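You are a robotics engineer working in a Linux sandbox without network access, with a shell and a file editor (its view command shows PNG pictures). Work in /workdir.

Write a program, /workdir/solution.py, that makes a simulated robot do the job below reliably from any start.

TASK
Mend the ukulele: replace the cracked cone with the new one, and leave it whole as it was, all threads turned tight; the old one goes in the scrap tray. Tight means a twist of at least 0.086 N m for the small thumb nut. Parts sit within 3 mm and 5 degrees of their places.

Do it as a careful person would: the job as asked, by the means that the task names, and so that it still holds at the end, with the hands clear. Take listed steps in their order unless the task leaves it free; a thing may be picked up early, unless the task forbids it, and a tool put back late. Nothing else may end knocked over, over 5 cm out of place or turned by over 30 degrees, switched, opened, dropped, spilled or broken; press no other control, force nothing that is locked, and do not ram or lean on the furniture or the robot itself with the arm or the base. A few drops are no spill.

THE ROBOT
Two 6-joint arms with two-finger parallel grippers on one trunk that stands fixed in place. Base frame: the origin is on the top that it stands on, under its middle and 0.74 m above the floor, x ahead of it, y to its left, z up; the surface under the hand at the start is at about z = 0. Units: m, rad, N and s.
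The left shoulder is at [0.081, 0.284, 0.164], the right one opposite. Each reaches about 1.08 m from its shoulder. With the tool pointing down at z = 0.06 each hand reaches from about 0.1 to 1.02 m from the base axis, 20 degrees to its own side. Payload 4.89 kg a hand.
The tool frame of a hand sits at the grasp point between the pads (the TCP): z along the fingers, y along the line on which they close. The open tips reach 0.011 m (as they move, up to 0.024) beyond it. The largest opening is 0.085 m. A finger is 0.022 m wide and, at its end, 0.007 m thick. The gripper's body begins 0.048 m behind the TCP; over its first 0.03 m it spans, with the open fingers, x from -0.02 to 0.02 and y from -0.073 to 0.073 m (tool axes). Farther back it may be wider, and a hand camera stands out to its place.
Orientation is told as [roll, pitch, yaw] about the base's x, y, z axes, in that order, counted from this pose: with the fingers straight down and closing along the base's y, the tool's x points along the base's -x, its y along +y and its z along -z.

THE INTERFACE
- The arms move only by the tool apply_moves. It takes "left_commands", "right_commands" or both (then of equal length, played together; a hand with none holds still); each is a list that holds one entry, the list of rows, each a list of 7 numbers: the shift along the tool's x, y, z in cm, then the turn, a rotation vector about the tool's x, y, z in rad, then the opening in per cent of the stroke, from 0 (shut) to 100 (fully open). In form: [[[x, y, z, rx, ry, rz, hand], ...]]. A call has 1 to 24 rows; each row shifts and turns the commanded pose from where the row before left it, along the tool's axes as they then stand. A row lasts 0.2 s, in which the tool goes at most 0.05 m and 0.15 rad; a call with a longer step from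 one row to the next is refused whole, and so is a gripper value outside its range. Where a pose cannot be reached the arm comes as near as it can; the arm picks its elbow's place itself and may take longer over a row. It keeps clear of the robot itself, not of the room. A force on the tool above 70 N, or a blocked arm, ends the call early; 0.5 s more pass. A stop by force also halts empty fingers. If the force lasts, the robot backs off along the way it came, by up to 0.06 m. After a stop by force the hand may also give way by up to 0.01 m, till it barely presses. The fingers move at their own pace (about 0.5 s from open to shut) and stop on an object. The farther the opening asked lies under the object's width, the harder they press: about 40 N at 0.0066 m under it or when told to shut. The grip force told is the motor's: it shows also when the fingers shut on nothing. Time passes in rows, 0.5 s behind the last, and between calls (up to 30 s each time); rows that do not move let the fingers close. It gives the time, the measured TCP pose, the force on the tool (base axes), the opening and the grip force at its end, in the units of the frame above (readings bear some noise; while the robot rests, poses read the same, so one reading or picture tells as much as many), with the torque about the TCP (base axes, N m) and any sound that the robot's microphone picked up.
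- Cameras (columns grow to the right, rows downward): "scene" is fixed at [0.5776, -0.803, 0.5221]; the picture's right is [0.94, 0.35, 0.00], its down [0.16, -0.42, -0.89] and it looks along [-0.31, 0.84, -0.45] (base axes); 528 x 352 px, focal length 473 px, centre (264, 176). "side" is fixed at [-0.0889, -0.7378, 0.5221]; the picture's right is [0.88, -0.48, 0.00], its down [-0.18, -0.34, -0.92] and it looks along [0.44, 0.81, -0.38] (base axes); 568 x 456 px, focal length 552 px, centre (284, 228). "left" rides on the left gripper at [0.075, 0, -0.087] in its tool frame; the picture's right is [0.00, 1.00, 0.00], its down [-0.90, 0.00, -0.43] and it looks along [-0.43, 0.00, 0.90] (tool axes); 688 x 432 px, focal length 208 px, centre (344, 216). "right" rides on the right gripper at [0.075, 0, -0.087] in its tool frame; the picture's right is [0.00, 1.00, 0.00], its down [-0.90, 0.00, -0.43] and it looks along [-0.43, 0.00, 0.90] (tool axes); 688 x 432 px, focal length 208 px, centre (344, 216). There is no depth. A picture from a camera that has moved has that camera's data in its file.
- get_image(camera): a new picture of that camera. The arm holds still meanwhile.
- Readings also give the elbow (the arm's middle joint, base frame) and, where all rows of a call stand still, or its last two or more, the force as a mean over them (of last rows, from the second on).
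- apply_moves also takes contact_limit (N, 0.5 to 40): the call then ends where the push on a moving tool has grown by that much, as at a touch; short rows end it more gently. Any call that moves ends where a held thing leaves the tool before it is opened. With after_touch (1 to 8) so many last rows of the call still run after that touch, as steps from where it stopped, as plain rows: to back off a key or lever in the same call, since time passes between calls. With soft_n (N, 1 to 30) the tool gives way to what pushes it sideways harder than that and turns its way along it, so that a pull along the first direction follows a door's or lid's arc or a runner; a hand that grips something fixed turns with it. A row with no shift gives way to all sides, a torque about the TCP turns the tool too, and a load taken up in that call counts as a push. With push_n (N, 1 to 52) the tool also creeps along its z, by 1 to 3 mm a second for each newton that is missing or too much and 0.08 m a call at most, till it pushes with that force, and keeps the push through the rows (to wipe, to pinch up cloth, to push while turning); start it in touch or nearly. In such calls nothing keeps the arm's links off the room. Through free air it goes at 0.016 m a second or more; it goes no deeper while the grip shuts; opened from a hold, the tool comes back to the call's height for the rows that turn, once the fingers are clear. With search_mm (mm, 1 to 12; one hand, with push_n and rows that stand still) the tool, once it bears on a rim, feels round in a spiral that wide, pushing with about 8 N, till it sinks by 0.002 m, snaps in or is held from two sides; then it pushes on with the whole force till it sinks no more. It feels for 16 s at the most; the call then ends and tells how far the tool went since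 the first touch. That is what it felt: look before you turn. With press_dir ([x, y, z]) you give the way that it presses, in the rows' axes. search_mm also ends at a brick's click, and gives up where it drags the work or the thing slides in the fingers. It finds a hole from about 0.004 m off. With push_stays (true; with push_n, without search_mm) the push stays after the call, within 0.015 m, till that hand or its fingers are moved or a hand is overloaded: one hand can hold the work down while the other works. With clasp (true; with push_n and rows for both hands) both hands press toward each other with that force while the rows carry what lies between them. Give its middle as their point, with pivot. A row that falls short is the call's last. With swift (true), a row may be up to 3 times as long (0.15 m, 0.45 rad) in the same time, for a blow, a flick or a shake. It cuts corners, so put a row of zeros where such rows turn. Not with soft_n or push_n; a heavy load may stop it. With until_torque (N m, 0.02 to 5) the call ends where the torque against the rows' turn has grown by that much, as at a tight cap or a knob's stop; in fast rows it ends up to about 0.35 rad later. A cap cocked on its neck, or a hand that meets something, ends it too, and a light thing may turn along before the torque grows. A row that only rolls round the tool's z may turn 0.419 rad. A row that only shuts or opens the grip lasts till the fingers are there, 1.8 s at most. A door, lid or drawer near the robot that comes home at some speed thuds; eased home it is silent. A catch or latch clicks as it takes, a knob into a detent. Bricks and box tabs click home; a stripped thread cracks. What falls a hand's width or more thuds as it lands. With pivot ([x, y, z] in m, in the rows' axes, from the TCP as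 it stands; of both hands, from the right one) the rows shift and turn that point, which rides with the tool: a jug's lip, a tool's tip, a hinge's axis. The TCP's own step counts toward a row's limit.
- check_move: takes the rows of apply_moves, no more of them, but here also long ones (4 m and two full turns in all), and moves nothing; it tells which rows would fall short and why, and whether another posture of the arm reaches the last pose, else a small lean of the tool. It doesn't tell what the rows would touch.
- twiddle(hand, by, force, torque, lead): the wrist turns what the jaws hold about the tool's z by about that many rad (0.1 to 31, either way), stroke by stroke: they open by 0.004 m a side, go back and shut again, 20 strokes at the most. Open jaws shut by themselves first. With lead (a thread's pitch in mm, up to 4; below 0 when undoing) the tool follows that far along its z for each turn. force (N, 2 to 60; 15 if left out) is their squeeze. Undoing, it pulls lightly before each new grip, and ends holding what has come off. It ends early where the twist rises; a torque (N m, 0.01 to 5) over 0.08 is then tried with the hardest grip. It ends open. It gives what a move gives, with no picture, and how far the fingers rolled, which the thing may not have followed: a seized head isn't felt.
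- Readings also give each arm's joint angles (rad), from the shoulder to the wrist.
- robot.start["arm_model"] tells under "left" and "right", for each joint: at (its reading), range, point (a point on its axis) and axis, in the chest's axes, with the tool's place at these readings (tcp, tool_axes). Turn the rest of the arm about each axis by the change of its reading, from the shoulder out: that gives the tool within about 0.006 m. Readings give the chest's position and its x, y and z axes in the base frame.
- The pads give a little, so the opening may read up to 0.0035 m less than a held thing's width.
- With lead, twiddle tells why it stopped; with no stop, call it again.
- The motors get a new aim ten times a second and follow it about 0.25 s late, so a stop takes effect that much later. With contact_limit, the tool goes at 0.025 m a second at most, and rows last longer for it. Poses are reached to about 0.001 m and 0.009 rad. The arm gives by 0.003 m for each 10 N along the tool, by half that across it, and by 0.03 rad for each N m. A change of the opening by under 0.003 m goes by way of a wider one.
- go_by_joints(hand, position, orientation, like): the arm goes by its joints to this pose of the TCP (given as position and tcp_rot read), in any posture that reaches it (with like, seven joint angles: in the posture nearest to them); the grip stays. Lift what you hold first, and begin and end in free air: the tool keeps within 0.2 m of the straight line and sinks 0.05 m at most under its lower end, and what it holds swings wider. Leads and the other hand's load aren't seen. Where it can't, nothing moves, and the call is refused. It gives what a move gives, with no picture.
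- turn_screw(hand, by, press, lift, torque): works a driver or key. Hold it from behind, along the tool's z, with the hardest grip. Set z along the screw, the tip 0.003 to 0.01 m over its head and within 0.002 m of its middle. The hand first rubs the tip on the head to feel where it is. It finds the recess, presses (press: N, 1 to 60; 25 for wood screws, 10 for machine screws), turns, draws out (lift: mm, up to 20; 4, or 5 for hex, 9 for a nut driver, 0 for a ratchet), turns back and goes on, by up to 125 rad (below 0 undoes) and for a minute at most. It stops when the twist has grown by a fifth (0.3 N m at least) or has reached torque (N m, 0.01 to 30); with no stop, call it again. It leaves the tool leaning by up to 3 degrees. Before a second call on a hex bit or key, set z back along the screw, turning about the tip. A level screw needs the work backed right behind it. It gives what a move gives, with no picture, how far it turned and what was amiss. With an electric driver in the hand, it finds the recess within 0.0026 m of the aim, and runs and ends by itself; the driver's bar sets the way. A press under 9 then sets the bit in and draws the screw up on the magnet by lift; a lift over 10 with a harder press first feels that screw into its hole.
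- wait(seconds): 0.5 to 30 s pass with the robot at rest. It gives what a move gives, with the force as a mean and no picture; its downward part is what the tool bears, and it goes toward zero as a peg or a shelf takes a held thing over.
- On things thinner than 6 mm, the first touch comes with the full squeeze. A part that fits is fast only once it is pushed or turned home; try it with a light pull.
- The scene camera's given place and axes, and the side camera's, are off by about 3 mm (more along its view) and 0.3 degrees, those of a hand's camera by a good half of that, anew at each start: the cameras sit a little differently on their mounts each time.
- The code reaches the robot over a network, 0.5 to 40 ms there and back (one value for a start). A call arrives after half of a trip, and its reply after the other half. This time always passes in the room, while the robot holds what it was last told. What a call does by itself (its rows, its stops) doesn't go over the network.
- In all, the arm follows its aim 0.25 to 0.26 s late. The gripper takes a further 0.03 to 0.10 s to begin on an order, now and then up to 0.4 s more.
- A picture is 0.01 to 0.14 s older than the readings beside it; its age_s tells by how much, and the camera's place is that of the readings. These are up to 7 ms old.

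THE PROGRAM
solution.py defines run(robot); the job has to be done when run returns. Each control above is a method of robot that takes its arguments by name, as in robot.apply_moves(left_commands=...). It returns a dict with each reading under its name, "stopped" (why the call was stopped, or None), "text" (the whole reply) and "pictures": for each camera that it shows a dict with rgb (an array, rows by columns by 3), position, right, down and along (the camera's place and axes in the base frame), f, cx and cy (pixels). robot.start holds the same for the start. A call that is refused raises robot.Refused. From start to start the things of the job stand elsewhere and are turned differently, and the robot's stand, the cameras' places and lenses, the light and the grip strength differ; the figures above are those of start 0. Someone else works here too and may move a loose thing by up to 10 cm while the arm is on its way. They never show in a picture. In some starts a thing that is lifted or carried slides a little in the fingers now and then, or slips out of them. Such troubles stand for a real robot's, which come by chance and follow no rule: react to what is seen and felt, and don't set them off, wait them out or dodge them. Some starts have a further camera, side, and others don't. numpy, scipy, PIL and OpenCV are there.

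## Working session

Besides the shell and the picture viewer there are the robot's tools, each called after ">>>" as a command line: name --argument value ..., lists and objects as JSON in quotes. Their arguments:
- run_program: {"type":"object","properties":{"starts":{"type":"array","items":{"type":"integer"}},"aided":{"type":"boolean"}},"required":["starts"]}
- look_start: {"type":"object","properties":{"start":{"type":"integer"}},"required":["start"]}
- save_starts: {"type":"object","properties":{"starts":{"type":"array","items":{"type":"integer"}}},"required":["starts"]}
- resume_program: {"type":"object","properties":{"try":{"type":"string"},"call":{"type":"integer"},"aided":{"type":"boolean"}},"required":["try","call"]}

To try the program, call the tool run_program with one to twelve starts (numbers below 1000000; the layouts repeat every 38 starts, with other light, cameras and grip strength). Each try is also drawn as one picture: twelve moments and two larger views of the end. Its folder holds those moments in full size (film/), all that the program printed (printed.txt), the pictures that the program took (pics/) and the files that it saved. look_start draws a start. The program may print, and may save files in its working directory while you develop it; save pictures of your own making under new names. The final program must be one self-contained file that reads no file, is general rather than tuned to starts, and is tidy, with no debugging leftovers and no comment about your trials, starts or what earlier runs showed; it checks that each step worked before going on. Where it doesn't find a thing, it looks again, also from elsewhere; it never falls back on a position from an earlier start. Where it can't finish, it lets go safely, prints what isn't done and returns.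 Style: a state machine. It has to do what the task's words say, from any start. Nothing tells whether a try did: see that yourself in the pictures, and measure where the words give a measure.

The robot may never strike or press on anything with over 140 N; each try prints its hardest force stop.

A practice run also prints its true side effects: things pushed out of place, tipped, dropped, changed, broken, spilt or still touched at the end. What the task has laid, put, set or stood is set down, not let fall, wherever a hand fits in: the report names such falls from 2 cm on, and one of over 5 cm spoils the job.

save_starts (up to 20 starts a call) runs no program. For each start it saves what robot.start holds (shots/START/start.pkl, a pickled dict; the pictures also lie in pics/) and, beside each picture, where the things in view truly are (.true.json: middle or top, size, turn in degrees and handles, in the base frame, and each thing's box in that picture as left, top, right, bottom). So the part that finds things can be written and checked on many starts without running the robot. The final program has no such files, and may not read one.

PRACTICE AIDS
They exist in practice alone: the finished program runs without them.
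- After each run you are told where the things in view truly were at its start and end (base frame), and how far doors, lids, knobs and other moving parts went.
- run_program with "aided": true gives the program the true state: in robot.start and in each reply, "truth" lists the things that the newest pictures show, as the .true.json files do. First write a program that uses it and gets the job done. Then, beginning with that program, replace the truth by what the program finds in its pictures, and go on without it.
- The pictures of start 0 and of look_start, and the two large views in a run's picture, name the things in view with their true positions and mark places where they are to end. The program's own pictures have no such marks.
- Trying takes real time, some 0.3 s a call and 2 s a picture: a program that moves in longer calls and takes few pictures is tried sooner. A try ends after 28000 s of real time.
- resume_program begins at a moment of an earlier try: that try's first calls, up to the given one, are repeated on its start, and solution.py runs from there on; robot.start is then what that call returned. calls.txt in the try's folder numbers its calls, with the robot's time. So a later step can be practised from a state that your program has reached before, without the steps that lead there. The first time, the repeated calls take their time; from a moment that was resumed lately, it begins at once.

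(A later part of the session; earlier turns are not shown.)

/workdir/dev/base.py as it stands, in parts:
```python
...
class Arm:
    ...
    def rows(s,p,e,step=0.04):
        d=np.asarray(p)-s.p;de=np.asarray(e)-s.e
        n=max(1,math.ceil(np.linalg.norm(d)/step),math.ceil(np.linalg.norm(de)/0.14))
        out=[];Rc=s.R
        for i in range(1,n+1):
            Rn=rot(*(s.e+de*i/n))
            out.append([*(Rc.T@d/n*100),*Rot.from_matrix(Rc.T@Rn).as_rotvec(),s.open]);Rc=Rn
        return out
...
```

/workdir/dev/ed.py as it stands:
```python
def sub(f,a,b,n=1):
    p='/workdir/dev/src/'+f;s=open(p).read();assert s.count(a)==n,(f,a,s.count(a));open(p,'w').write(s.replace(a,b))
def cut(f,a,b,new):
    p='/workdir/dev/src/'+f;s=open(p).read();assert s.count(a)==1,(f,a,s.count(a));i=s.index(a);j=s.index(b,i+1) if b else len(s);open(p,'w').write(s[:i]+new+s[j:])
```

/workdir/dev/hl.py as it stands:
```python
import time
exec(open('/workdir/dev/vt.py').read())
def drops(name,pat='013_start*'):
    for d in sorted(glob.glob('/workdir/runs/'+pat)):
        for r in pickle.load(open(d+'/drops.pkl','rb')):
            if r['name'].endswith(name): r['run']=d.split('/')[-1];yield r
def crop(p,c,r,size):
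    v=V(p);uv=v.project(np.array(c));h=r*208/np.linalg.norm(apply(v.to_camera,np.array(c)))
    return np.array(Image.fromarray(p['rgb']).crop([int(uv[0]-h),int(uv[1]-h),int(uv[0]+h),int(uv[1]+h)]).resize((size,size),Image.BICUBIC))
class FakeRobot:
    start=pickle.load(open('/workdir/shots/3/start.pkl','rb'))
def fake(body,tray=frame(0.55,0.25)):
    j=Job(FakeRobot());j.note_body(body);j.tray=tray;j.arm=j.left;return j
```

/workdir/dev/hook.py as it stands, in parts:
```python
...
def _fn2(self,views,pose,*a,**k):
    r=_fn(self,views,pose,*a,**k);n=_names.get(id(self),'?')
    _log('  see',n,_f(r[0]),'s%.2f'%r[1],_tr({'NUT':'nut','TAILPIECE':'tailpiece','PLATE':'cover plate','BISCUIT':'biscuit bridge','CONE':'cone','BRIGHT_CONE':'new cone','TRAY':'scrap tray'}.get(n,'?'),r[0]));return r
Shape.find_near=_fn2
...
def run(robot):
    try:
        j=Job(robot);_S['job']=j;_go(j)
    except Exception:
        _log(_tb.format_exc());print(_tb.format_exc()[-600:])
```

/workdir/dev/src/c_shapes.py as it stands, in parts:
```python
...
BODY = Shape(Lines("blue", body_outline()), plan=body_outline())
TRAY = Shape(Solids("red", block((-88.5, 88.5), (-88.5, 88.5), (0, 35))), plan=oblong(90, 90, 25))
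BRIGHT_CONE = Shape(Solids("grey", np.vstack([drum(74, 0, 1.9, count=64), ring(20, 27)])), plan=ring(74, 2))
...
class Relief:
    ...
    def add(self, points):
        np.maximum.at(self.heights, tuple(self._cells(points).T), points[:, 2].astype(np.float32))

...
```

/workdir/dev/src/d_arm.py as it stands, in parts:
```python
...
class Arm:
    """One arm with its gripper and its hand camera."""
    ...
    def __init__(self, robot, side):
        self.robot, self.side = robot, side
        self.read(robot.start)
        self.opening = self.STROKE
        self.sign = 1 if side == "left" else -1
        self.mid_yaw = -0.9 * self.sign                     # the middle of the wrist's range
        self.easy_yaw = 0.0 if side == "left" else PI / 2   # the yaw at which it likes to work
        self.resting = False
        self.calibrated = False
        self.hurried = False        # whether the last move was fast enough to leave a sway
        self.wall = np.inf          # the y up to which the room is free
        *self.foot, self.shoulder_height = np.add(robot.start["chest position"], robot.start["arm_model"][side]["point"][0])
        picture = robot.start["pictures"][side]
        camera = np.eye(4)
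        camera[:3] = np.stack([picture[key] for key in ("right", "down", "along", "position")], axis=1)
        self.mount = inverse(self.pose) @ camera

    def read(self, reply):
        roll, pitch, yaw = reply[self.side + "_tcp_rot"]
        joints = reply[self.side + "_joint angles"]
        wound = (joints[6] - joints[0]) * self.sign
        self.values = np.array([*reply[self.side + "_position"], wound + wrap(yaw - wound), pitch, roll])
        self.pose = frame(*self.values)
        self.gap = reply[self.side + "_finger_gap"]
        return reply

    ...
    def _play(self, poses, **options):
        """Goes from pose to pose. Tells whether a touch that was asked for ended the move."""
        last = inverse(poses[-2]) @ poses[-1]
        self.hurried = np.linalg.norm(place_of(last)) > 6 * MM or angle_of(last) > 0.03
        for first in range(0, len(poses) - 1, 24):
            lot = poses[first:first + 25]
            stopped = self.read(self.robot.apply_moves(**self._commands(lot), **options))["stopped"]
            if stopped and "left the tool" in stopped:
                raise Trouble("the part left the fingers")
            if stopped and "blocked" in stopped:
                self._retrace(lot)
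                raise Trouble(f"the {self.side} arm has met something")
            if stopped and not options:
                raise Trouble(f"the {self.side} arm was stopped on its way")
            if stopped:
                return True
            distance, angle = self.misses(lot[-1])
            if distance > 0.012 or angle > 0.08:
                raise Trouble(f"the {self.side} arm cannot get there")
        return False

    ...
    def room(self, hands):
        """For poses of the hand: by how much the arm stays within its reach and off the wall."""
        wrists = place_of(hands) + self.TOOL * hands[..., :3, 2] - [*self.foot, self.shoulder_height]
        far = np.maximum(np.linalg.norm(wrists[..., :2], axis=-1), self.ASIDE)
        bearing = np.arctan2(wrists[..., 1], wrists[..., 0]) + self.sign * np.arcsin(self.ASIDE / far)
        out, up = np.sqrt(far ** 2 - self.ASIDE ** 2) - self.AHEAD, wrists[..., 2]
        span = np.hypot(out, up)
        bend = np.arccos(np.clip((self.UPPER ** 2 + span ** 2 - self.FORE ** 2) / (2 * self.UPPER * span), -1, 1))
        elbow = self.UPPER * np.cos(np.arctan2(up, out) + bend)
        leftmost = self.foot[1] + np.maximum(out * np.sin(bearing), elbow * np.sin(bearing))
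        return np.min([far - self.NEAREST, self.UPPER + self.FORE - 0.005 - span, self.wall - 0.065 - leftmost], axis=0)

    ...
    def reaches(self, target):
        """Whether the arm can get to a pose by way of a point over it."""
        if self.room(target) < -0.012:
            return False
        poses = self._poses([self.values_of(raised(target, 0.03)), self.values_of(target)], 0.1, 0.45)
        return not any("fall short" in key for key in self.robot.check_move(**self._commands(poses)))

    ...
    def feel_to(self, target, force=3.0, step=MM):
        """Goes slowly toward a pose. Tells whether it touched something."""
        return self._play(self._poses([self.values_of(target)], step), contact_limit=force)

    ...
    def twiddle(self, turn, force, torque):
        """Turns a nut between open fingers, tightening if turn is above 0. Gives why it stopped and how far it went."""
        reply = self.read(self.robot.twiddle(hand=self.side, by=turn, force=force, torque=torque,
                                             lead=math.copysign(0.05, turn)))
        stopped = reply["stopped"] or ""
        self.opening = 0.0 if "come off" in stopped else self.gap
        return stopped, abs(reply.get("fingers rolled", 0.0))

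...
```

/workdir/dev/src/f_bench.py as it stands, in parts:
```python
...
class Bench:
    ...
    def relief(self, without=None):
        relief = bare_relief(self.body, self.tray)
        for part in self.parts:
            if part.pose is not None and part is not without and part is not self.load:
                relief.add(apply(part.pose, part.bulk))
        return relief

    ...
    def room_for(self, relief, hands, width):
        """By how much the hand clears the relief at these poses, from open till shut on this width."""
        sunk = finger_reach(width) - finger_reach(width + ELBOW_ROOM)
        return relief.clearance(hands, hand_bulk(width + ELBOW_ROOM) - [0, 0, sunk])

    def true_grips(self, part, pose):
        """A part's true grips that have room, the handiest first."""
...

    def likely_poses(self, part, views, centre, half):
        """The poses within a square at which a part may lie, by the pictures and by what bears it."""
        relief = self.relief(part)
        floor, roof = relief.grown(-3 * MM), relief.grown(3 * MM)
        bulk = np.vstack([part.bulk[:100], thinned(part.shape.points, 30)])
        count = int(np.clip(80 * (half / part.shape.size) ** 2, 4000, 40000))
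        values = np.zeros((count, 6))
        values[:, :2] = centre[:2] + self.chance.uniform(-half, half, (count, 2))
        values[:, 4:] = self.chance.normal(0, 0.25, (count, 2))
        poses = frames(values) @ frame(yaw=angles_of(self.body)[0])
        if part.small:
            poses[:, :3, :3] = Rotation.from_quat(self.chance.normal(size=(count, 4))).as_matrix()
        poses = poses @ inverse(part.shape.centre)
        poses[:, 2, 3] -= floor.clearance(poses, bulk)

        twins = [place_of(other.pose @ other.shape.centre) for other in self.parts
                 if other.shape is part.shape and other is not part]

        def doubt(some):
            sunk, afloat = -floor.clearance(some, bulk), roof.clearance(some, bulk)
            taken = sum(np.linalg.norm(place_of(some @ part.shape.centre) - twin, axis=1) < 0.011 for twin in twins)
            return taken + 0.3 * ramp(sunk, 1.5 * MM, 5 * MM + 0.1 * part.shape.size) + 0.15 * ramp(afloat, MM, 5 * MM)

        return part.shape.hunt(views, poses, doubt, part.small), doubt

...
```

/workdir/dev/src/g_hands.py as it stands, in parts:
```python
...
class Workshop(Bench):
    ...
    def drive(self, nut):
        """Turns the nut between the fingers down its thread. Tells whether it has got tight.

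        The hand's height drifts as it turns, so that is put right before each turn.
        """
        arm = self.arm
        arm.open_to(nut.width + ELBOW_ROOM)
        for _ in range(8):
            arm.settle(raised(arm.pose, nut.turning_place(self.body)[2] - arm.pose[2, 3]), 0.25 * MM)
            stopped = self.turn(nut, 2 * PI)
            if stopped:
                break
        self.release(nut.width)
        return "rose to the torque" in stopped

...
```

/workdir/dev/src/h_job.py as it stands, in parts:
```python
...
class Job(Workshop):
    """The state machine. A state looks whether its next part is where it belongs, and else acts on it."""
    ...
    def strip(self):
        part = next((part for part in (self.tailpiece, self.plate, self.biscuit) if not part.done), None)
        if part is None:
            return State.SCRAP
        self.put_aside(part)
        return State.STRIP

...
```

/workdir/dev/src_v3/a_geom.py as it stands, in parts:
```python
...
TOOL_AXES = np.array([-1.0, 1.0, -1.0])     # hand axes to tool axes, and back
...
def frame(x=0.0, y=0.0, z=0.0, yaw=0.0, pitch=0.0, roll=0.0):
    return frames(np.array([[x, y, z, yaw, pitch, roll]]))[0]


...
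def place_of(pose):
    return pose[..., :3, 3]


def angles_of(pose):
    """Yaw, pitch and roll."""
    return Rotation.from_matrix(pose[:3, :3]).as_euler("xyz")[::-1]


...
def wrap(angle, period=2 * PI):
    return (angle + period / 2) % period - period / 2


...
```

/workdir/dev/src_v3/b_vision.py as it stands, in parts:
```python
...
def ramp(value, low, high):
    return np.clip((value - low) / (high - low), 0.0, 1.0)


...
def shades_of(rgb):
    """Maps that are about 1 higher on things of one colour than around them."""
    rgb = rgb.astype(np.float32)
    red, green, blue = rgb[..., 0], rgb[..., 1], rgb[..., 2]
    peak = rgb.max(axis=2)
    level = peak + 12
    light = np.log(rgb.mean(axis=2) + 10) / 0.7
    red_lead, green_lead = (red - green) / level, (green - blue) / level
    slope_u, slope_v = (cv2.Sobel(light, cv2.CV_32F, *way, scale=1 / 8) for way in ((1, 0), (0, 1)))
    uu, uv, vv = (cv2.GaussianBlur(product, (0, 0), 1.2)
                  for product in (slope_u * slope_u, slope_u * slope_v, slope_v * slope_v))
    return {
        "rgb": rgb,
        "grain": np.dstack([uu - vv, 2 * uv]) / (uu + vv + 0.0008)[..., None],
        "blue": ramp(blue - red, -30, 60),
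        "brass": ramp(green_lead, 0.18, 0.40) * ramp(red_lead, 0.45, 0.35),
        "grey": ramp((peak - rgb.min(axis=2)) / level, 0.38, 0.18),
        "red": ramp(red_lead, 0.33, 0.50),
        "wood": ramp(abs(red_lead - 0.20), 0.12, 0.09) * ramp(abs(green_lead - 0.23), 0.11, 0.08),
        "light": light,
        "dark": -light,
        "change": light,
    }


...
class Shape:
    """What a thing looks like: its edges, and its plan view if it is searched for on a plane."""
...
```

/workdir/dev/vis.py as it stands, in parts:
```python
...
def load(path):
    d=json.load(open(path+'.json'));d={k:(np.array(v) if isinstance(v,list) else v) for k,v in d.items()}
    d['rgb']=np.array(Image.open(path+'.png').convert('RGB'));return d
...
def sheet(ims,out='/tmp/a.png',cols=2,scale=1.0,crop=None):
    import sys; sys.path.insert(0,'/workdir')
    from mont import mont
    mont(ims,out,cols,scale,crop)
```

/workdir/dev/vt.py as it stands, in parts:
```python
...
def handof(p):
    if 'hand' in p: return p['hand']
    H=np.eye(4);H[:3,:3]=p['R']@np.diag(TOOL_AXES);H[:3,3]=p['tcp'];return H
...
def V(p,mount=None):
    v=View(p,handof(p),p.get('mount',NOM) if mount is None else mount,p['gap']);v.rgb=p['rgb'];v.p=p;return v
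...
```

```bash
cd /workdir; python - <<'E'
exec(open('dev/ed.py').read())
sub('d_arm.py','''        self.robot, self.side = robot, side
        self.read(robot.start)
        self.opening = self.STROKE
        self.sign = 1 if side == "left" else -1
''','''        self.robot, self.side = robot, side
        self.sign = 1 if side == "left" else -1
        self.read(robot.start)
        self.opening = self.STROKE
''')
sub('d_arm.py','''        *self.foot, self.shoulder_height = np.add(robot.start["chest position"], robot.start["arm_model"][side]["point"][0])
''','''        self.shoulder = np.add(robot.start["chest position"], robot.start["arm_model"][side]["point"][0])
        self.foot = self.shoulder[:2]
''')
sub('d_arm.py','- [*self.foot, self.shoulder_height]','- self.shoulder')
E
diff <(grep -n "wound" dev/src_v3/d_arm.py) <(grep -n wound dev/src/d_arm.py); python /tmp/m1.py
```

```text
1,3c1,3
< 40:        wound = (joints[6] - joints[0]) * (1 if self.side == "left" else -1)
< 41:        self.values = np.array([*reply[self.side + "_position"], wound + wrap(yaw - wound), pitch, roll])
< 53:        """A pose's x, y, z, yaw, pitch and roll, with the wrist wound the way that has room."""
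---
> 44:        wound = (joints[6] - joints[0]) * self.sign
> 45:        self.values = np.array([*reply[self.side + "_position"], wound + wrap(yaw - wound), pitch, roll])
> 57:        """A pose's x, y, z, yaw, pitch and roll, with the wrist wound the way that has room."""
014_start0 3 wall 0.565 true 0.560 [0.385 0.39  0.   ] [0.016 0.013] cone room [np.float64(0.009), np.float64(0.189)] tray 0.089 0.2s
014_start1 3 wall 0.615 true 0.610 [0.16  0.185 0.   ] [-0.022  0.26 ] cone room [np.float64(-0.066), np.float64(0.068)] tray 0.121 0.2s
15_start13 3 wall 0.565 true 0.560 [0.64 0.32 0.  ] [ 0.052 -0.052] cone room [np.float64(-0.143), np.float64(0.231)] tray 0.078 0.2s
15_start19 3 wall 0.610 true 0.560 [0.59 0.25 0.  ] [0.131 0.031] cone room [np.float64(-0.133), np.float64(0.263)] tray 0.096 0.2s
015_start2 3 wall 0.560 true 0.560 [0.6   0.265 0.   ] [0.079 0.014] cone room [np.float64(-0.151), np.float64(0.275)] tray 0.06 0.3s
15_start22 3 wall 0.565 true 0.560 [0.26  0.225 0.   ] [0.019 0.202] cone room [np.float64(-0.182), np.float64(0.267)] tray 0.08 0.2s
15_start25 3 wall 0.610 true 0.610 [0.12 0.18 0.  ] [-0.063  0.269] cone room [np.float64(-0.069), np.float64(0.07)] tray 0.093 0.2s
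15_start26 3 wall 0.565 true 0.560 [0.6   0.235 0.   ] [0.09  0.036] cone room [np.float64(-0.145), np.float64(0.214)] tray 0.073 0.2s
15_start27 3 wall 0.590 true 0.560 [0.49 0.13 0.  ] [0.123 0.18 ] cone room [np.float64(-0.086), np.float64(0.209)] tray 0.055 0.2s
015_start3 3 wall 0.565 true 0.560 [0.32 0.24 0.  ] [0.051 0.17 ] cone room [np.float64(-0.104), np.float64(0.188)] tray 0.088 0.2s
015_start5 3 wall 0.560 true 0.560 [0.34  0.365 0.   ] [0.03  0.051] cone room [np.float64(-0.025), np.float64(0.212)] tray 0.076 0.2s
015_start6 3 wall 0.560 true 0.560 [0.375 0.37  0.   ] [0.023 0.035] cone room [np.float64(-0.033), np.float64(0.184)] tray 0.085 0.2s
015_start8 3 wall 0.565 true 0.560 [0.325 0.435 0.   ] [ 0.009 -0.008] cone room [np.float64(-0.027), np.float64(0.22)] tray 0.079 0.2s
015_start9 3 wall 0.560 true 0.560 [0.63  0.255 0.   ] [0.082 0.003] cone room [np.float64(-0.111), np.float64(0.243)] tray 0.067 0.2s
```

View /tmp/a.png

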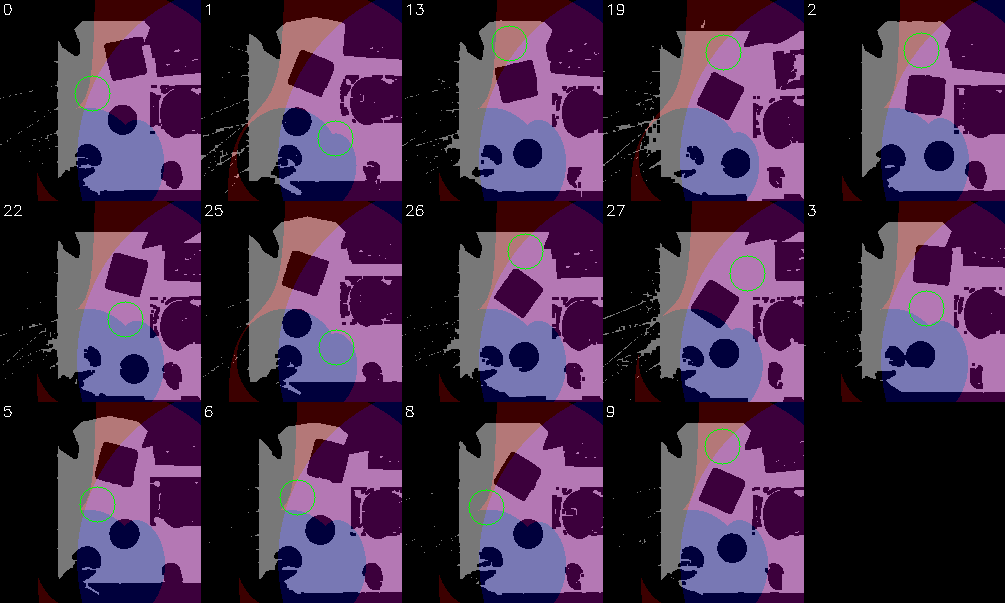

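```bash
cd /workdir; cat > /tmp/m2.py <<'E'
exec(open('/workdir/dev/hl.py').read())
ims=[]
for s in (19,27,13,1):
    d=glob.glob('/workdir/runs/01[45]_start%d'%s)[0]
    for f in sorted(glob.glob(d+'/p*.pkl')):
        p=pickle.load(open(f,'rb'))
        if p['side']=='left' and abs(p['hand'][2,3]-.35)<.003 and abs(p['hand'][1,3]-.3)<.01 and abs(p['hand'][0,3]-.36)<.01:
            v=V(p);ims+= [p['rgb'],np.dstack([(v.shades['wood']*255).astype(np.uint8)]*3)];break
sheet([cv2.resize(i,None,fx=.7,fy=.7) for i in ims],cols=2)
E
python /tmp/m2.py
```

```text
(no output)
```

View /tmp/a.png

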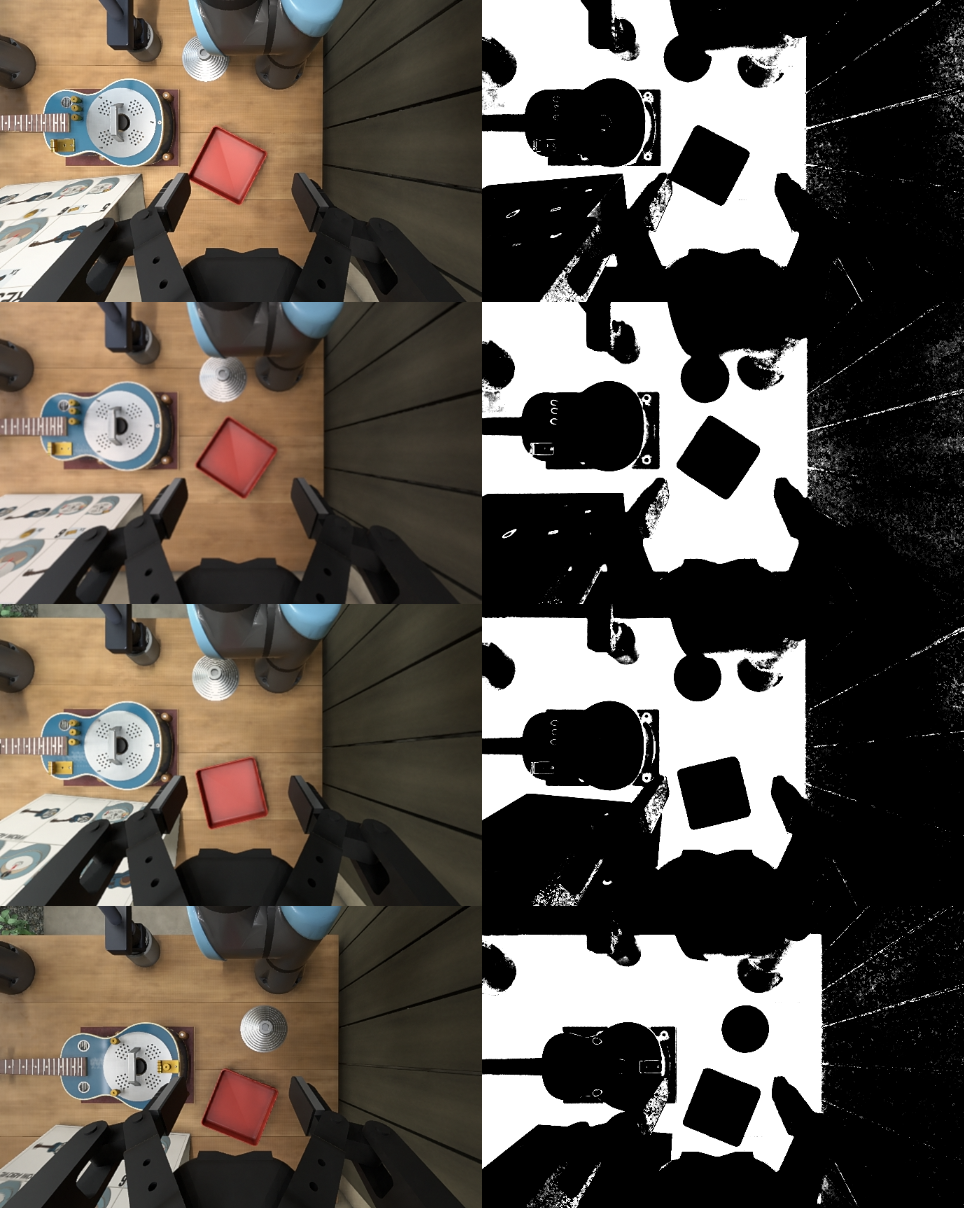

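```bash
cd /workdir; python - <<'E'
exec(open('dev/ed.py').read())
sub('b_vision.py','''    slope_u, slope_v = (''','''    wooden = ramp(abs(red_lead - 0.20), 0.12, 0.09) * ramp(abs(green_lead - 0.23), 0.11, 0.08)
    slope_u, slope_v = (''')
sub('b_vision.py','''"wood": ramp(abs(red_lead - 0.20), 0.12, 0.09) * ramp(abs(green_lead - 0.23), 0.11, 0.08),''','''"wood": wooden * ramp(light - np.average(light, weights=wooden + 1e-6), -0.8, -0.6),''')
E
python /tmp/m1.py | cut -c1-70; cat > /tmp/m3.py <<'E'
exec(open('/workdir/dev/hl.py').read())
# wood test on all recorded overviews
import collections
for d in sorted(glob.glob('/workdir/runs/0*_start*')):
    ps=sorted(glob.glob(d+'/p*.pkl'))[:14]
    out=[]
    for f in ps:
        p=pickle.load(open(f,'rb'))
        if 'rgb' not in p: continue
        try: H=handof(p)
        except Exception: continue
        if H[2,3]>.25:
            rgb=p['rgb'].astype(float);s=shades_of(p['rgb']);m=s['wood']>.5
            if m.sum()<100: out.append('none');continue
            r,g,b=np.median(rgb[m],axis=0);out.append('%.2f %.2f %d n%d'%((r-g)/(r+12),(g-b)/(r+12),r,m.sum()/1000));break
    if out: print(d[-11:],out,end='; ')
E
python /tmp/m3.py
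```

```text
014_start0 3 wall 0.555 true 0.560 [0.38  0.395 0.   ] [0.004 0.01 ] c
014_start1 3 wall 0.605 true 0.610 [0.145 0.18  0.   ] [-0.045  0.266]
15_start13 3 wall 0.555 true 0.560 [0.64 0.32 0.  ] [ 0.042 -0.052] co
15_start19 3 wall 0.560 true 0.560 [0.59 0.25 0.  ] [0.081 0.031] cone
015_start2 3 wall 0.555 true 0.560 [0.6   0.265 0.   ] [0.074 0.014] c
15_start22 3 wall 0.560 true 0.560 [0.26 0.23 0.  ] [0.017 0.197] cone
15_start25 3 wall 0.610 true 0.610 [0.12 0.18 0.  ] [-0.063  0.269] co
15_start26 3 wall 0.555 true 0.560 [0.6   0.235 0.   ] [0.08  0.036] c
15_start27 3 wall 0.560 true 0.560 [0.49 0.13 0.  ] [0.093 0.18 ] cone
015_start3 3 wall 0.560 true 0.560 [0.32 0.25 0.  ] [0.051 0.161] cone
015_start5 3 wall 0.560 true 0.560 [0.34  0.365 0.   ] [0.03  0.051] c
015_start6 3 wall 0.555 true 0.560 [0.37  0.375 0.   ] [0.016 0.032] c
015_start8 3 wall 0.560 true 0.560 [0.32  0.435 0.   ] [ 0.006 -0.007]
015_start9 3 wall 0.555 true 0.560 [0.63  0.255 0.   ] [0.077 0.003] c
008_start13 ['0.18 0.23 186 n109']; 008_start19 ['0.20 0.22 155 n100']; 008_start22 ['0.21 0.23 168 n103']; 008_start24 ['0.20 0.21 205 n114']; 008_start25 ['0.18 0.21 215 n106']; 008_start26 ['0.19 0.21 167 n106']; 008_start27 ['0.23 0.21 151 n106']; 008_start29 ['0.21 0.25 167 n112']; /008_start3 ['0.18 0.24 162 n115']; 008_start37 ['0.15 0.21 144 n95']; /009_start0 ['0.20 0.18 167 n98']; 009_start14 ['0.22 0.22 169 n106']; 009_start22 ['0.21 0.23 178 n98']; 009_start24 ['0.20 0.21 220 n103']; 009_start25 ['0.18 0.21 202 n98']; /009_start3 ['0.18 0.24 162 n105']; 010_start24 ['0.20 0.21 221 n103']; /010_start3 ['0.18 0.24 172 n106']; /011_start0 ['0.20 0.19 170 n98']; /011_start1 ['0.20 0.22 181 n102']; 011_start10 ['0.15 0.18 177 n91']; /011_start2 ['0.15 0.19 176 n96']; /011_start4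 ['0.21 0.21 136 n100']; /011_start5 ['0.15 0.19 165 n99']; /011_start6 ['0.16 0.19 174 n98']; /011_start7 ['0.14 0.20 146 n98']; /011_start8 ['0.18 0.21 175 n105']; /011_start9 ['0.17 0.21 194 n103']; /012_start0 ['0.19 0.19 169 n99']; /013_start0 ['0.19 0.19 169 n98']; /013_start1 ['0.20 0.22 182 n102']; 013_start10 ['0.14 0.18 177 n91']; 013_start11 ['0.19 0.21 156 n101']; /013_start2 ['0.14 0.19 175 n96']; /013_start4 ['0.21 0.22 136 n101']; /013_start5 ['0.16 0.19 166 n99']; /013_start7 ['0.14 0.20 146 n99']; /014_start0 ['0.19 0.19 181 n98']; /014_start1 ['0.20 0.22 182 n102']; 015_start13 ['0.18 0.23 198 n98']; 015_start19 ['0.20 0.23 146 n96']; /015_start2 ['0.15 0.19 176 n95']; 015_start22 ['0.21 0.23 178 n98']; 015_start25 ['0.18 0.21 202 n98']; 015_start26 ['0.19 0.22 155 n100']; 015_start27 ['0.22 0.21 173 n101']; /015_start3 ['0.18 0.25 162 n105']; /015_start5 ['0.15 0.19 165 n99']; /015_start6 ['0.16 0.19 163 n99']; /015_start8 ['0.18 0.21 175 n105']; /015_start9 ['0.17 0.21 194 n103']; 
```

```bash
cd /workdir; cat > dev/fuzz.py <<'E'
# kinematic mock with random troubles: only looks for Python errors
import sys,traceback,collections,io,contextlib
exec(open('/workdir/dev/hl.py').read())
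REC={}
for d in sorted(glob.glob('/workdir/runs/015_start*'))[:12:3]:
    ps=[pickle.load(open(f,'rb')) for f in sorted(glob.glob(d+'/p*.pkl'))]
    last=[p for p in ps if p['tray'] is not None][0]
    ov={tuple(p['hand'][:2,3].round(2)):p for p in ps if p['side']=='left' and abs(p['hand'][2,3]-.35)<.003}
    REC[d]=(last['body'],last['tray'],last['poses']['new cone'],{k:V(p) for k,p in ov.items()})
del ps
class Rob:
    class Refused(Exception): pass
    def __init__(s,rng,p):
        s.start=FakeRobot.start;s.rng=rng;s.p=p;s.n=0
        s.v={k:np.array([*s.start[k+'_position'],0,0,0.]) for k in ('left','right')};s.gap={'left':.085,'right':.085};s.w=None
    def bad(s,k=1): return s.rng.random()<s.p*k
    def reply(s,st=None,**k):
        s.n+=1;r={'stopped':st,**k}
        for a,v in s.v.items():
            r[a+'_position']=list(v[:3]);r[a+'_tcp_rot']=[v[5],v[4],wrap(v[3])];r[a+'_finger_gap']=s.gap[a];r[a+'_joint angles']=[0]*6+[v[3]*(1 if a=='left' else -1)]
        return r
    def apply_moves(s,left_commands=None,right_commands=None,**o):
        a='left' if left_commands else 'right';rows=np.array((left_commands or right_commands)[0])
        assert 1<=len(rows)<=24 and np.isfinite(rows).all()
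        assert np.linalg.norm(rows[:,:3],axis=1).max()<=5 and np.linalg.norm(rows[:,3:6],axis=1).max()<=.15,rows
        assert 0<=rows[0,6]<=100,rows[0,6]
        fr={f.f_code.co_name:f for f,_ in traceback.walk_stack(None)};st=None
        if 'contact_limit' in o and s.bad(.15): rows=rows[:len(rows)//2];st='touch'
        elif s.bad(.01): rows=rows[:len(rows)//2];st=s.rng.choice(['blocked','left the tool','force'])
        for r in rows:
            D=np.eye(4);D[:3,3]=r[:3]*TOOL_AXES/100;D[:3,:3]=Rotation.from_rotvec(r[3:6]*TOOL_AXES).as_matrix();T=frame(*s.v[a])@D;y,p,ro=angles_of(T)
            s.v[a]=np.array([*T[:3,3],s.v[a][3]+wrap(y-s.v[a][3]),p,ro])
            if 'lower' in fr and 'feel_to' in fr and s.v[a][2]<fr['lower'].f_locals['hand'][2,3] and not s.bad(.02):
                st='touch';s.v[a][2]=fr['lower'].f_locals['hand'][2,3]+.005*s.bad(3);break
        if len(rows):
            if rows[0,6]>0: s.gap[a]=rows[0,6]*.00085
            elif 'shut' in fr: s.gap[a]=0 if s.bad() else fr['pick'].f_locals['width'] if 'pick' in fr else .034
            elif s.bad(.08): s.gap[a]=0;st='left the tool'
        return s.reply(st)
    def check_move(s,**k): return {'fall short':1} if s.bad() else {}
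    def twiddle(s,hand,by,**k):
        n=[f for f,_ in traceback.walk_stack(None) if f.f_code.co_name=='turn'][0].f_locals['nut'];s.gap[hand]=.026
        if s.bad(.4): return s.reply('nothing between',**{'fingers rolled':0})
        if by<0 and n.turned+by<0: s.gap[hand]=.018;return s.reply('come off',**{'fingers rolled':n.turned})
        if by>0 and (n.turned+by>38 or s.bad(.3)): return s.reply('rose to the torque',**{'fingers rolled':max(0,min(by,38-n.turned))})
        return s.reply(None,**{'fingers rolled':abs(by)})
cnt=collections.Counter()
for seed in range(int(sys.argv[1]),int(sys.argv[2])):
    rng=np.random.default_rng(seed);body,tray,cone,ov=REC[rng.choice(list(REC))];rb=Rob(rng,rng.choice([0,.03,.08,.15,.3]) if seed else 0)
    Arm.look=lambda a:ov.get(tuple(a.pose[:2,3].round(2)),next(iter(ov.values())))
    Shape.find_near=lambda s,v,pose,*a,**k:(pose,.1 if rb.bad(.6) else .9)
    Shape.fit=lambda s,v,pose,*a,**k:(pose,.1 if rb.bad(.6) else .9)
    Shape.scan=lambda s,v,pose,*a,**k:pose
    Shape.spots=lambda s,*a:[] if rb.bad() else [{BODY:body,TRAY:tray,BRIGHT_CONE:cone}[s]]
    def hunt(s,views,poses,doubt,spin):
        fr={f.f_code.co_name:f for f,_ in traceback.walk_stack(None)};part=fr['likely_poses'].f_locals['part'];doubt(poses[:10])
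        return poses[:0] if rb.bad() else poses[:2] if rng.random()<.3 else np.array([frame(*place_of(part.pose),angles_of(body)[0])])
    Shape.hunt=hunt
    calibrate=lambda views,shape,pose,mount:(mount,pose,.1 if rb.bad() else .9)
    out=io.StringIO();t=time.time()
    try:
        with contextlib.redirect_stdout(out): Job(rb).run()
        L=out.getvalue().strip().split('\n');print(seed,rb.p,rb.n,len(L),'%.0fs'%(time.time()-t),L[-1][:50],'|',L[-2][-70:] if len(L)>1 and 'Not' in L[-1] else '',flush=True)
    except Exception: print(seed,rb.p,'CRASH',traceback.format_exc()[-900:],flush=True)
E
timeout 550 python dev/fuzz.py 0 6 & timeout 550 python dev/fuzz.py 6 12; wait
```

```text
0 0 CRASH ):
                             ~~~~~~~~~^^^^^^^^^^
  File "/workdir/dev/src/g_hands.py", line 183, in turn
    stopped, turned = self.arm.twiddle(angle, force, torque)
                      ~~~~~~~~~~~~~~~~^^^^^^^^^^^^^^^^^^^^^^
  File "/workdir/dev/src/d_arm.py", line 179, in twiddle
    reply = self.read(self.robot.twiddle(hand=self.side, by=turn, force=force, torque=torque,
                      ~~~~~~~~~~~~~~~~~~^^^^^^^^^^^^^^^^^^^^^^^^^^^^^^^^^^^^^^^^^^^^^^^^^^^^^
                                         lead=math.copysign(0.05, turn)))
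                                         ^^^^^^^^^^^^^^^^^^^^^^^^^^^^^^^
  File "/workdir/dev/fuzz.py", line 42, in twiddle
    n=[f for f,_ in traceback.walk_stack(None) if f.f_code.co_name=='turn'][0].f_locals['nut'];s.gap[hand]=.026
      ~~~~~~~~~~~~~~~~~~~~~~~~~~~~~~~~~~~~~~~~~~~~~~~~~~~~~~~~~~~~~~~~~~~~~^^^
IndexError: list index out of range

6 0.08 CRASH ):
                             ~~~~~~~~~^^^^^^^^^^
  File "/workdir/dev/src/g_hands.py", line 183, in turn
    stopped, turned = self.arm.twiddle(angle, force, torque)
                      ~~~~~~~~~~~~~~~~^^^^^^^^^^^^^^^^^^^^^^
  File "/workdir/dev/src/d_arm.py", line 179, in twiddle
    reply = self.read(self.robot.twiddle(hand=self.side, by=turn, force=force, torque=torque,
                      ~~~~~~~~~~~~~~~~~~^^^^^^^^^^^^^^^^^^^^^^^^^^^^^^^^^^^^^^^^^^^^^^^^^^^^^
                                         lead=math.copysign(0.05, turn)))
                                         ^^^^^^^^^^^^^^^^^^^^^^^^^^^^^^^
  File "/workdir/dev/fuzz.py", line 42, in twiddle
    n=[f for f,_ in traceback.walk_stack(None) if f.f_code.co_name=='turn'][0].f_locals['nut'];s.gap[hand]=.026
      ~~~~~~~~~~~~~~~~~~~~~~~~~~~~~~~~~~~~~~~~~~~~~~~~~~~~~~~~~~~~~~~~~~~~~^^^
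IndexError: list index out of range

1 0.08 CRASH ):
                             ~~~~~~~~~^^^^^^^^^^
  File "/workdir/dev/src/g_hands.py", line 183, in turn
    stopped, turned = self.arm.twiddle(angle, force, torque)
                      ~~~~~~~~~~~~~~~~^^^^^^^^^^^^^^^^^^^^^^
  File "/workdir/dev/src/d_arm.py", line 179, in twiddle
    reply = self.read(self.robot.twiddle(hand=self.side, by=turn, force=force, torque=torque,
                      ~~~~~~~~~~~~~~~~~~^^^^^^^^^^^^^^^^^^^^^^^^^^^^^^^^^^^^^^^^^^^^^^^^^^^^^
                                         lead=math.copysign(0.05, turn)))
                                         ^^^^^^^^^^^^^^^^^^^^^^^^^^^^^^^
  File "/workdir/dev/fuzz.py", line 42, in twiddle
    n=[f for f,_ in traceback.walk_stack(None) if f.f_code.co_name=='turn'][0].f_locals['nut'];s.gap[hand]=.026
      ~~~~~~~~~~~~~~~~~~~~~~~~~~~~~~~~~~~~~~~~~~~~~~~~~~~~~~~~~~~~~~~~~~~~~^^^
IndexError: list index out of range

7 0.15 CRASH ):
                             ~~~~~~~~~^^^^^^^^^^
  File "/workdir/dev/src/g_hands.py", line 183, in turn
    stopped, turned = self.arm.twiddle(angle, force, torque)
                      ~~~~~~~~~~~~~~~~^^^^^^^^^^^^^^^^^^^^^^
  File "/workdir/dev/src/d_arm.py", line 179, in twiddle
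    reply = self.read(self.robot.twiddle(hand=self.side, by=turn, force=force, torque=torque,
                      ~~~~~~~~~~~~~~~~~~^^^^^^^^^^^^^^^^^^^^^^^^^^^^^^^^^^^^^^^^^^^^^^^^^^^^^
                                         lead=math.copysign(0.05, turn)))
                                         ^^^^^^^^^^^^^^^^^^^^^^^^^^^^^^^
  File "/workdir/dev/fuzz.py", line 42, in twiddle
    n=[f for f,_ in traceback.walk_stack(None) if f.f_code.co_name=='turn'][0].f_locals['nut'];s.gap[hand]=.026
      ~~~~~~~~~~~~~~~~~~~~~~~~~~~~~~~~~~~~~~~~~~~~~~~~~~~~~~~~~~~~~~~~~~~~~^^^
IndexError: list index out of range

2 0.03 CRASH ):
                             ~~~~~~~~~^^^^^^^^^^
  File "/workdir/dev/src/g_hands.py", line 183, in turn
    stopped, turned = self.arm.twiddle(angle, force, torque)
                      ~~~~~~~~~~~~~~~~^^^^^^^^^^^^^^^^^^^^^^
  File "/workdir/dev/src/d_arm.py", line 179, in twiddle
    reply = self.read(self.robot.twiddle(hand=self.side, by=turn, force=force, torque=torque,
                      ~~~~~~~~~~~~~~~~~~^^^^^^^^^^^^^^^^^^^^^^^^^^^^^^^^^^^^^^^^^^^^^^^^^^^^^
                                         lead=math.copysign(0.05, turn)))
                                         ^^^^^^^^^^^^^^^^^^^^^^^^^^^^^^^
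  File "/workdir/dev/fuzz.py", line 42, in twiddle
    n=[f for f,_ in traceback.walk_stack(None) if f.f_code.co_name=='turn'][0].f_locals['nut'];s.gap[hand]=.026
      ~~~~~~~~~~~~~~~~~~~~~~~~~~~~~~~~~~~~~~~~~~~~~~~~~~~~~~~~~~~~~~~~~~~~~^^^
IndexError: list index out of range

8 0.03 CRASH ):
                             ~~~~~~~~~^^^^^^^^^^
  File "/workdir/dev/src/g_hands.py", line 183, in turn
    stopped, turned = self.arm.twiddle(angle, force, torque)
                      ~~~~~~~~~~~~~~~~^^^^^^^^^^^^^^^^^^^^^^
  File "/workdir/dev/src/d_arm.py", line 179, in twiddle
    reply = self.read(self.robot.twiddle(hand=self.side, by=turn, force=force, torque=torque,
                      ~~~~~~~~~~~~~~~~~~^^^^^^^^^^^^^^^^^^^^^^^^^^^^^^^^^^^^^^^^^^^^^^^^^^^^^
                                         lead=math.copysign(0.05, turn)))
                                         ^^^^^^^^^^^^^^^^^^^^^^^^^^^^^^^
  File "/workdir/dev/fuzz.py", line 42, in twiddle
    n=[f for f,_ in traceback.walk_stack(None) if f.f_code.co_name=='turn'][0].f_locals['nut'];s.gap[hand]=.026
      ~~~~~~~~~~~~~~~~~~~~~~~~~~~~~~~~~~~~~~~~~~~~~~~~~~~~~~~~~~~~~~~~~~~~~^^^
IndexError: list index out of range

3 0.0 CRASH ):
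                             ~~~~~~~~~^^^^^^^^^^
  File "/workdir/dev/src/g_hands.py", line 183, in turn
    stopped, turned = self.arm.twiddle(angle, force, torque)
                      ~~~~~~~~~~~~~~~~^^^^^^^^^^^^^^^^^^^^^^
  File "/workdir/dev/src/d_arm.py", line 179, in twiddle
    reply = self.read(self.robot.twiddle(hand=self.side, by=turn, force=force, torque=torque,
                      ~~~~~~~~~~~~~~~~~~^^^^^^^^^^^^^^^^^^^^^^^^^^^^^^^^^^^^^^^^^^^^^^^^^^^^^
                                         lead=math.copysign(0.05, turn)))
                                         ^^^^^^^^^^^^^^^^^^^^^^^^^^^^^^^
  File "/workdir/dev/fuzz.py", line 42, in twiddle
    n=[f for f,_ in traceback.walk_stack(None) if f.f_code.co_name=='turn'][0].f_locals['nut'];s.gap[hand]=.026
      ~~~~~~~~~~~~~~~~~~~~~~~~~~~~~~~~~~~~~~~~~~~~~~~~~~~~~~~~~~~~~~~~~~~~~^^^
IndexError: list index out of range

9 0.3 CRASH ):
                             ~~~~~~~~~^^^^^^^^^^
  File "/workdir/dev/src/g_hands.py", line 183, in turn
    stopped, turned = self.arm.twiddle(angle, force, torque)
                      ~~~~~~~~~~~~~~~~^^^^^^^^^^^^^^^^^^^^^^
  File "/workdir/dev/src/d_arm.py", line 179, in twiddle
    reply = self.read(self.robot.twiddle(hand=self.side, by=turn, force=force, torque=torque,
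                      ~~~~~~~~~~~~~~~~~~^^^^^^^^^^^^^^^^^^^^^^^^^^^^^^^^^^^^^^^^^^^^^^^^^^^^^
                                         lead=math.copysign(0.05, turn)))
                                         ^^^^^^^^^^^^^^^^^^^^^^^^^^^^^^^
  File "/workdir/dev/fuzz.py", line 42, in twiddle
    n=[f for f,_ in traceback.walk_stack(None) if f.f_code.co_name=='turn'][0].f_locals['nut'];s.gap[hand]=.026
      ~~~~~~~~~~~~~~~~~~~~~~~~~~~~~~~~~~~~~~~~~~~~~~~~~~~~~~~~~~~~~~~~~~~~~^^^
IndexError: list index out of range

10 0.3 CRASH ):
                             ~~~~~~~~~^^^^^^^^^^
  File "/workdir/dev/src/g_hands.py", line 183, in turn
    stopped, turned = self.arm.twiddle(angle, force, torque)
                      ~~~~~~~~~~~~~~~~^^^^^^^^^^^^^^^^^^^^^^
  File "/workdir/dev/src/d_arm.py", line 179, in twiddle
    reply = self.read(self.robot.twiddle(hand=self.side, by=turn, force=force, torque=torque,
                      ~~~~~~~~~~~~~~~~~~^^^^^^^^^^^^^^^^^^^^^^^^^^^^^^^^^^^^^^^^^^^^^^^^^^^^^
                                         lead=math.copysign(0.05, turn)))
                                         ^^^^^^^^^^^^^^^^^^^^^^^^^^^^^^^
  File "/workdir/dev/fuzz.py", line 42, in twiddle
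    n=[f for f,_ in traceback.walk_stack(None) if f.f_code.co_name=='turn'][0].f_locals['nut'];s.gap[hand]=.026
      ~~~~~~~~~~~~~~~~~~~~~~~~~~~~~~~~~~~~~~~~~~~~~~~~~~~~~~~~~~~~~~~~~~~~~^^^
IndexError: list index out of range

4 0.3 CRASH ):
                             ~~~~~~~~~^^^^^^^^^^
  File "/workdir/dev/src/g_hands.py", line 183, in turn
    stopped, turned = self.arm.twiddle(angle, force, torque)
                      ~~~~~~~~~~~~~~~~^^^^^^^^^^^^^^^^^^^^^^
  File "/workdir/dev/src/d_arm.py", line 179, in twiddle
    reply = self.read(self.robot.twiddle(hand=self.side, by=turn, force=force, torque=torque,
                      ~~~~~~~~~~~~~~~~~~^^^^^^^^^^^^^^^^^^^^^^^^^^^^^^^^^^^^^^^^^^^^^^^^^^^^^
                                         lead=math.copysign(0.05, turn)))
                                         ^^^^^^^^^^^^^^^^^^^^^^^^^^^^^^^
  File "/workdir/dev/fuzz.py", line 42, in twiddle
    n=[f for f,_ in traceback.walk_stack(None) if f.f_code.co_name=='turn'][0].f_locals['nut'];s.gap[hand]=.026
      ~~~~~~~~~~~~~~~~~~~~~~~~~~~~~~~~~~~~~~~~~~~~~~~~~~~~~~~~~~~~~~~~~~~~~^^^
IndexError: list index out of range

11 0.0 CRASH ):
                             ~~~~~~~~~^^^^^^^^^^
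  File "/workdir/dev/src/g_hands.py", line 183, in turn
    stopped, turned = self.arm.twiddle(angle, force, torque)
                      ~~~~~~~~~~~~~~~~^^^^^^^^^^^^^^^^^^^^^^
  File "/workdir/dev/src/d_arm.py", line 179, in twiddle
    reply = self.read(self.robot.twiddle(hand=self.side, by=turn, force=force, torque=torque,
                      ~~~~~~~~~~~~~~~~~~^^^^^^^^^^^^^^^^^^^^^^^^^^^^^^^^^^^^^^^^^^^^^^^^^^^^^
                                         lead=math.copysign(0.05, turn)))
                                         ^^^^^^^^^^^^^^^^^^^^^^^^^^^^^^^
  File "/workdir/dev/fuzz.py", line 42, in twiddle
    n=[f for f,_ in traceback.walk_stack(None) if f.f_code.co_name=='turn'][0].f_locals['nut'];s.gap[hand]=.026
      ~~~~~~~~~~~~~~~~~~~~~~~~~~~~~~~~~~~~~~~~~~~~~~~~~~~~~~~~~~~~~~~~~~~~~^^^
IndexError: list index out of range

5 0.3 CRASH ):
                             ~~~~~~~~~^^^^^^^^^^
  File "/workdir/dev/src/g_hands.py", line 183, in turn
    stopped, turned = self.arm.twiddle(angle, force, torque)
                      ~~~~~~~~~~~~~~~~^^^^^^^^^^^^^^^^^^^^^^
  File "/workdir/dev/src/d_arm.py", line 179, in twiddle
    reply = self.read(self.robot.twiddle(hand=self.side, by=turn, force=force, torque=torque,
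                      ~~~~~~~~~~~~~~~~~~^^^^^^^^^^^^^^^^^^^^^^^^^^^^^^^^^^^^^^^^^^^^^^^^^^^^^
                                         lead=math.copysign(0.05, turn)))
                                         ^^^^^^^^^^^^^^^^^^^^^^^^^^^^^^^
  File "/workdir/dev/fuzz.py", line 42, in twiddle
    n=[f for f,_ in traceback.walk_stack(None) if f.f_code.co_name=='turn'][0].f_locals['nut'];s.gap[hand]=.026
      ~~~~~~~~~~~~~~~~~~~~~~~~~~~~~~~~~~~~~~~~~~~~~~~~~~~~~~~~~~~~~~~~~~~~~^^^
IndexError: list index out of range
```

```bash
cd /workdir; sed -i 's/walk_stack(None)/walk_stack(sys._getframe())/; s/format_exc()\[-900:\]/format_exc()[-420:]/' dev/fuzz.py; export OMP_NUM_THREADS=1 OPENBLAS_NUM_THREADS=1; timeout 550 python dev/fuzz.py 0 3 & timeout 550 python dev/fuzz.py 6 9; wait
```

```text
0 0 341 1 6s The ukulele is mended. | 
6 0.08 399 6 13s The ukulele is mended. | 
1 0.08 481 5 16s The ukulele is mended. | 
2 0.03 369 2 7s The ukulele is mended. | 
7 0.15 563 11 15s The ukulele is mended. | 
8 0.03 274 13 5s Not done: fit the new cone, the biscuit bridge, th |  plate and the tailpiece: the fingers have no room at the cover plate.
```

```bash
cd /workdir; export OMP_NUM_THREADS=1 OPENBLAS_NUM_THREADS=1; timeout 400 python dev/fuzz.py 10 40 > /tmp/f1.txt & timeout 400 python dev/fuzz.py 40 70 > /tmp/f2.txt; wait; cat /tmp/f1.txt /tmp/f2.txt | grep -v mended; cat /tmp/f1.txt /tmp/f2.txt | grep -c mended
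```

```text
10 0.3 209 11 22s Not done: take off the tailpiece, the cover plate  | ate and the biscuit bridge: the fingers have no room at the tailpiece.
13 0.3 373 26 34s Not done: take off the tailpiece, the cover plate  | late and the biscuit bridge: something is in the way of the left hand.
14 0.3 339 14 41s Not done: take off the tailpiece, the cover plate  | late and the biscuit bridge: something is in the way of the left hand.
17 0.3 686 34 30s Not done: fit the new cone, the biscuit bridge, th |  plate and the tailpiece: the fingers have no room at the cover plate.
19 0.08 309 14 11s Not done: fit the new cone, the biscuit bridge, th |  plate and the tailpiece: the fingers have no room at the cover plate.
25 0.0 255 13 5s Not done: fit the new cone, the biscuit bridge, th |  plate and the tailpiece: the fingers have no room at the cover plate.
28 0.3 537 24 19s Not done: fit the new cone, the biscuit bridge, th | ver plate and the tailpiece: something is in the way of the left hand.
31 0.3 681 32 20s Not done: fit the new cone, the biscuit bridge, th |  plate and the tailpiece: the fingers have no room at the cover plate.
41 0.3 183 13 30s Not done: take off the tailpiece, the cover plate  | he cover plate and the biscuit bridge: the left arm has met something.
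44 0.0 255 13 6s Not done: fit the new cone, the biscuit bridge, th |  plate and the tailpiece: the fingers have no room at the cover plate.
46 0.3 643 29 36s Not done: put the cracked cone in the scrap tray;  | ut the cracked cone in the scrap tray: the cracked cone was not found.
50 0.15 749 19 38s Not done: fit and tighten the thumb nuts; check th | ing to fit and tighten the thumb nuts: the fingers missed the far nut.
51 0.3 656 25 29s Not done: fit the new cone, the biscuit bridge, th | ver plate and the tailpiece: something is in the way of the left hand.
26
```

```bash
cd /workdir; cat > /tmp/d1.py <<'E'
import sys
sys.argv=['x','25','26']
src=open('/workdir/dev/fuzz.py').read().replace("Job(rb).run()","J=Job(rb);J.run()")
exec(src)
print(fmt(J.body),fmt(J.tray),fmt(J.plate.pose),J.arm.side)
hands=J.plate.true_grips(J.plate.pose,0);print(J.room_for(J.relief(J.plate),hands,J.plate.width),J.arm.room(hands))
E
python /tmp/d1.py
```

```text
25 0.0 255 13 4s Not done: fit the new cone, the biscuit bridge, th |  plate and the tailpiece: the fingers have no room at the cover plate.
[256.92, -20.1, 73.0] [0.02, 0.0, 0.0] [339.74, 287.41, 0.0] [56.64, 0.0, 0.0] [490.0, 130.0, 0.0] [0.02, 0.0, 0.0] left
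[-0.16250001 -0.16250001] [0.11773933 0.11773933]
```

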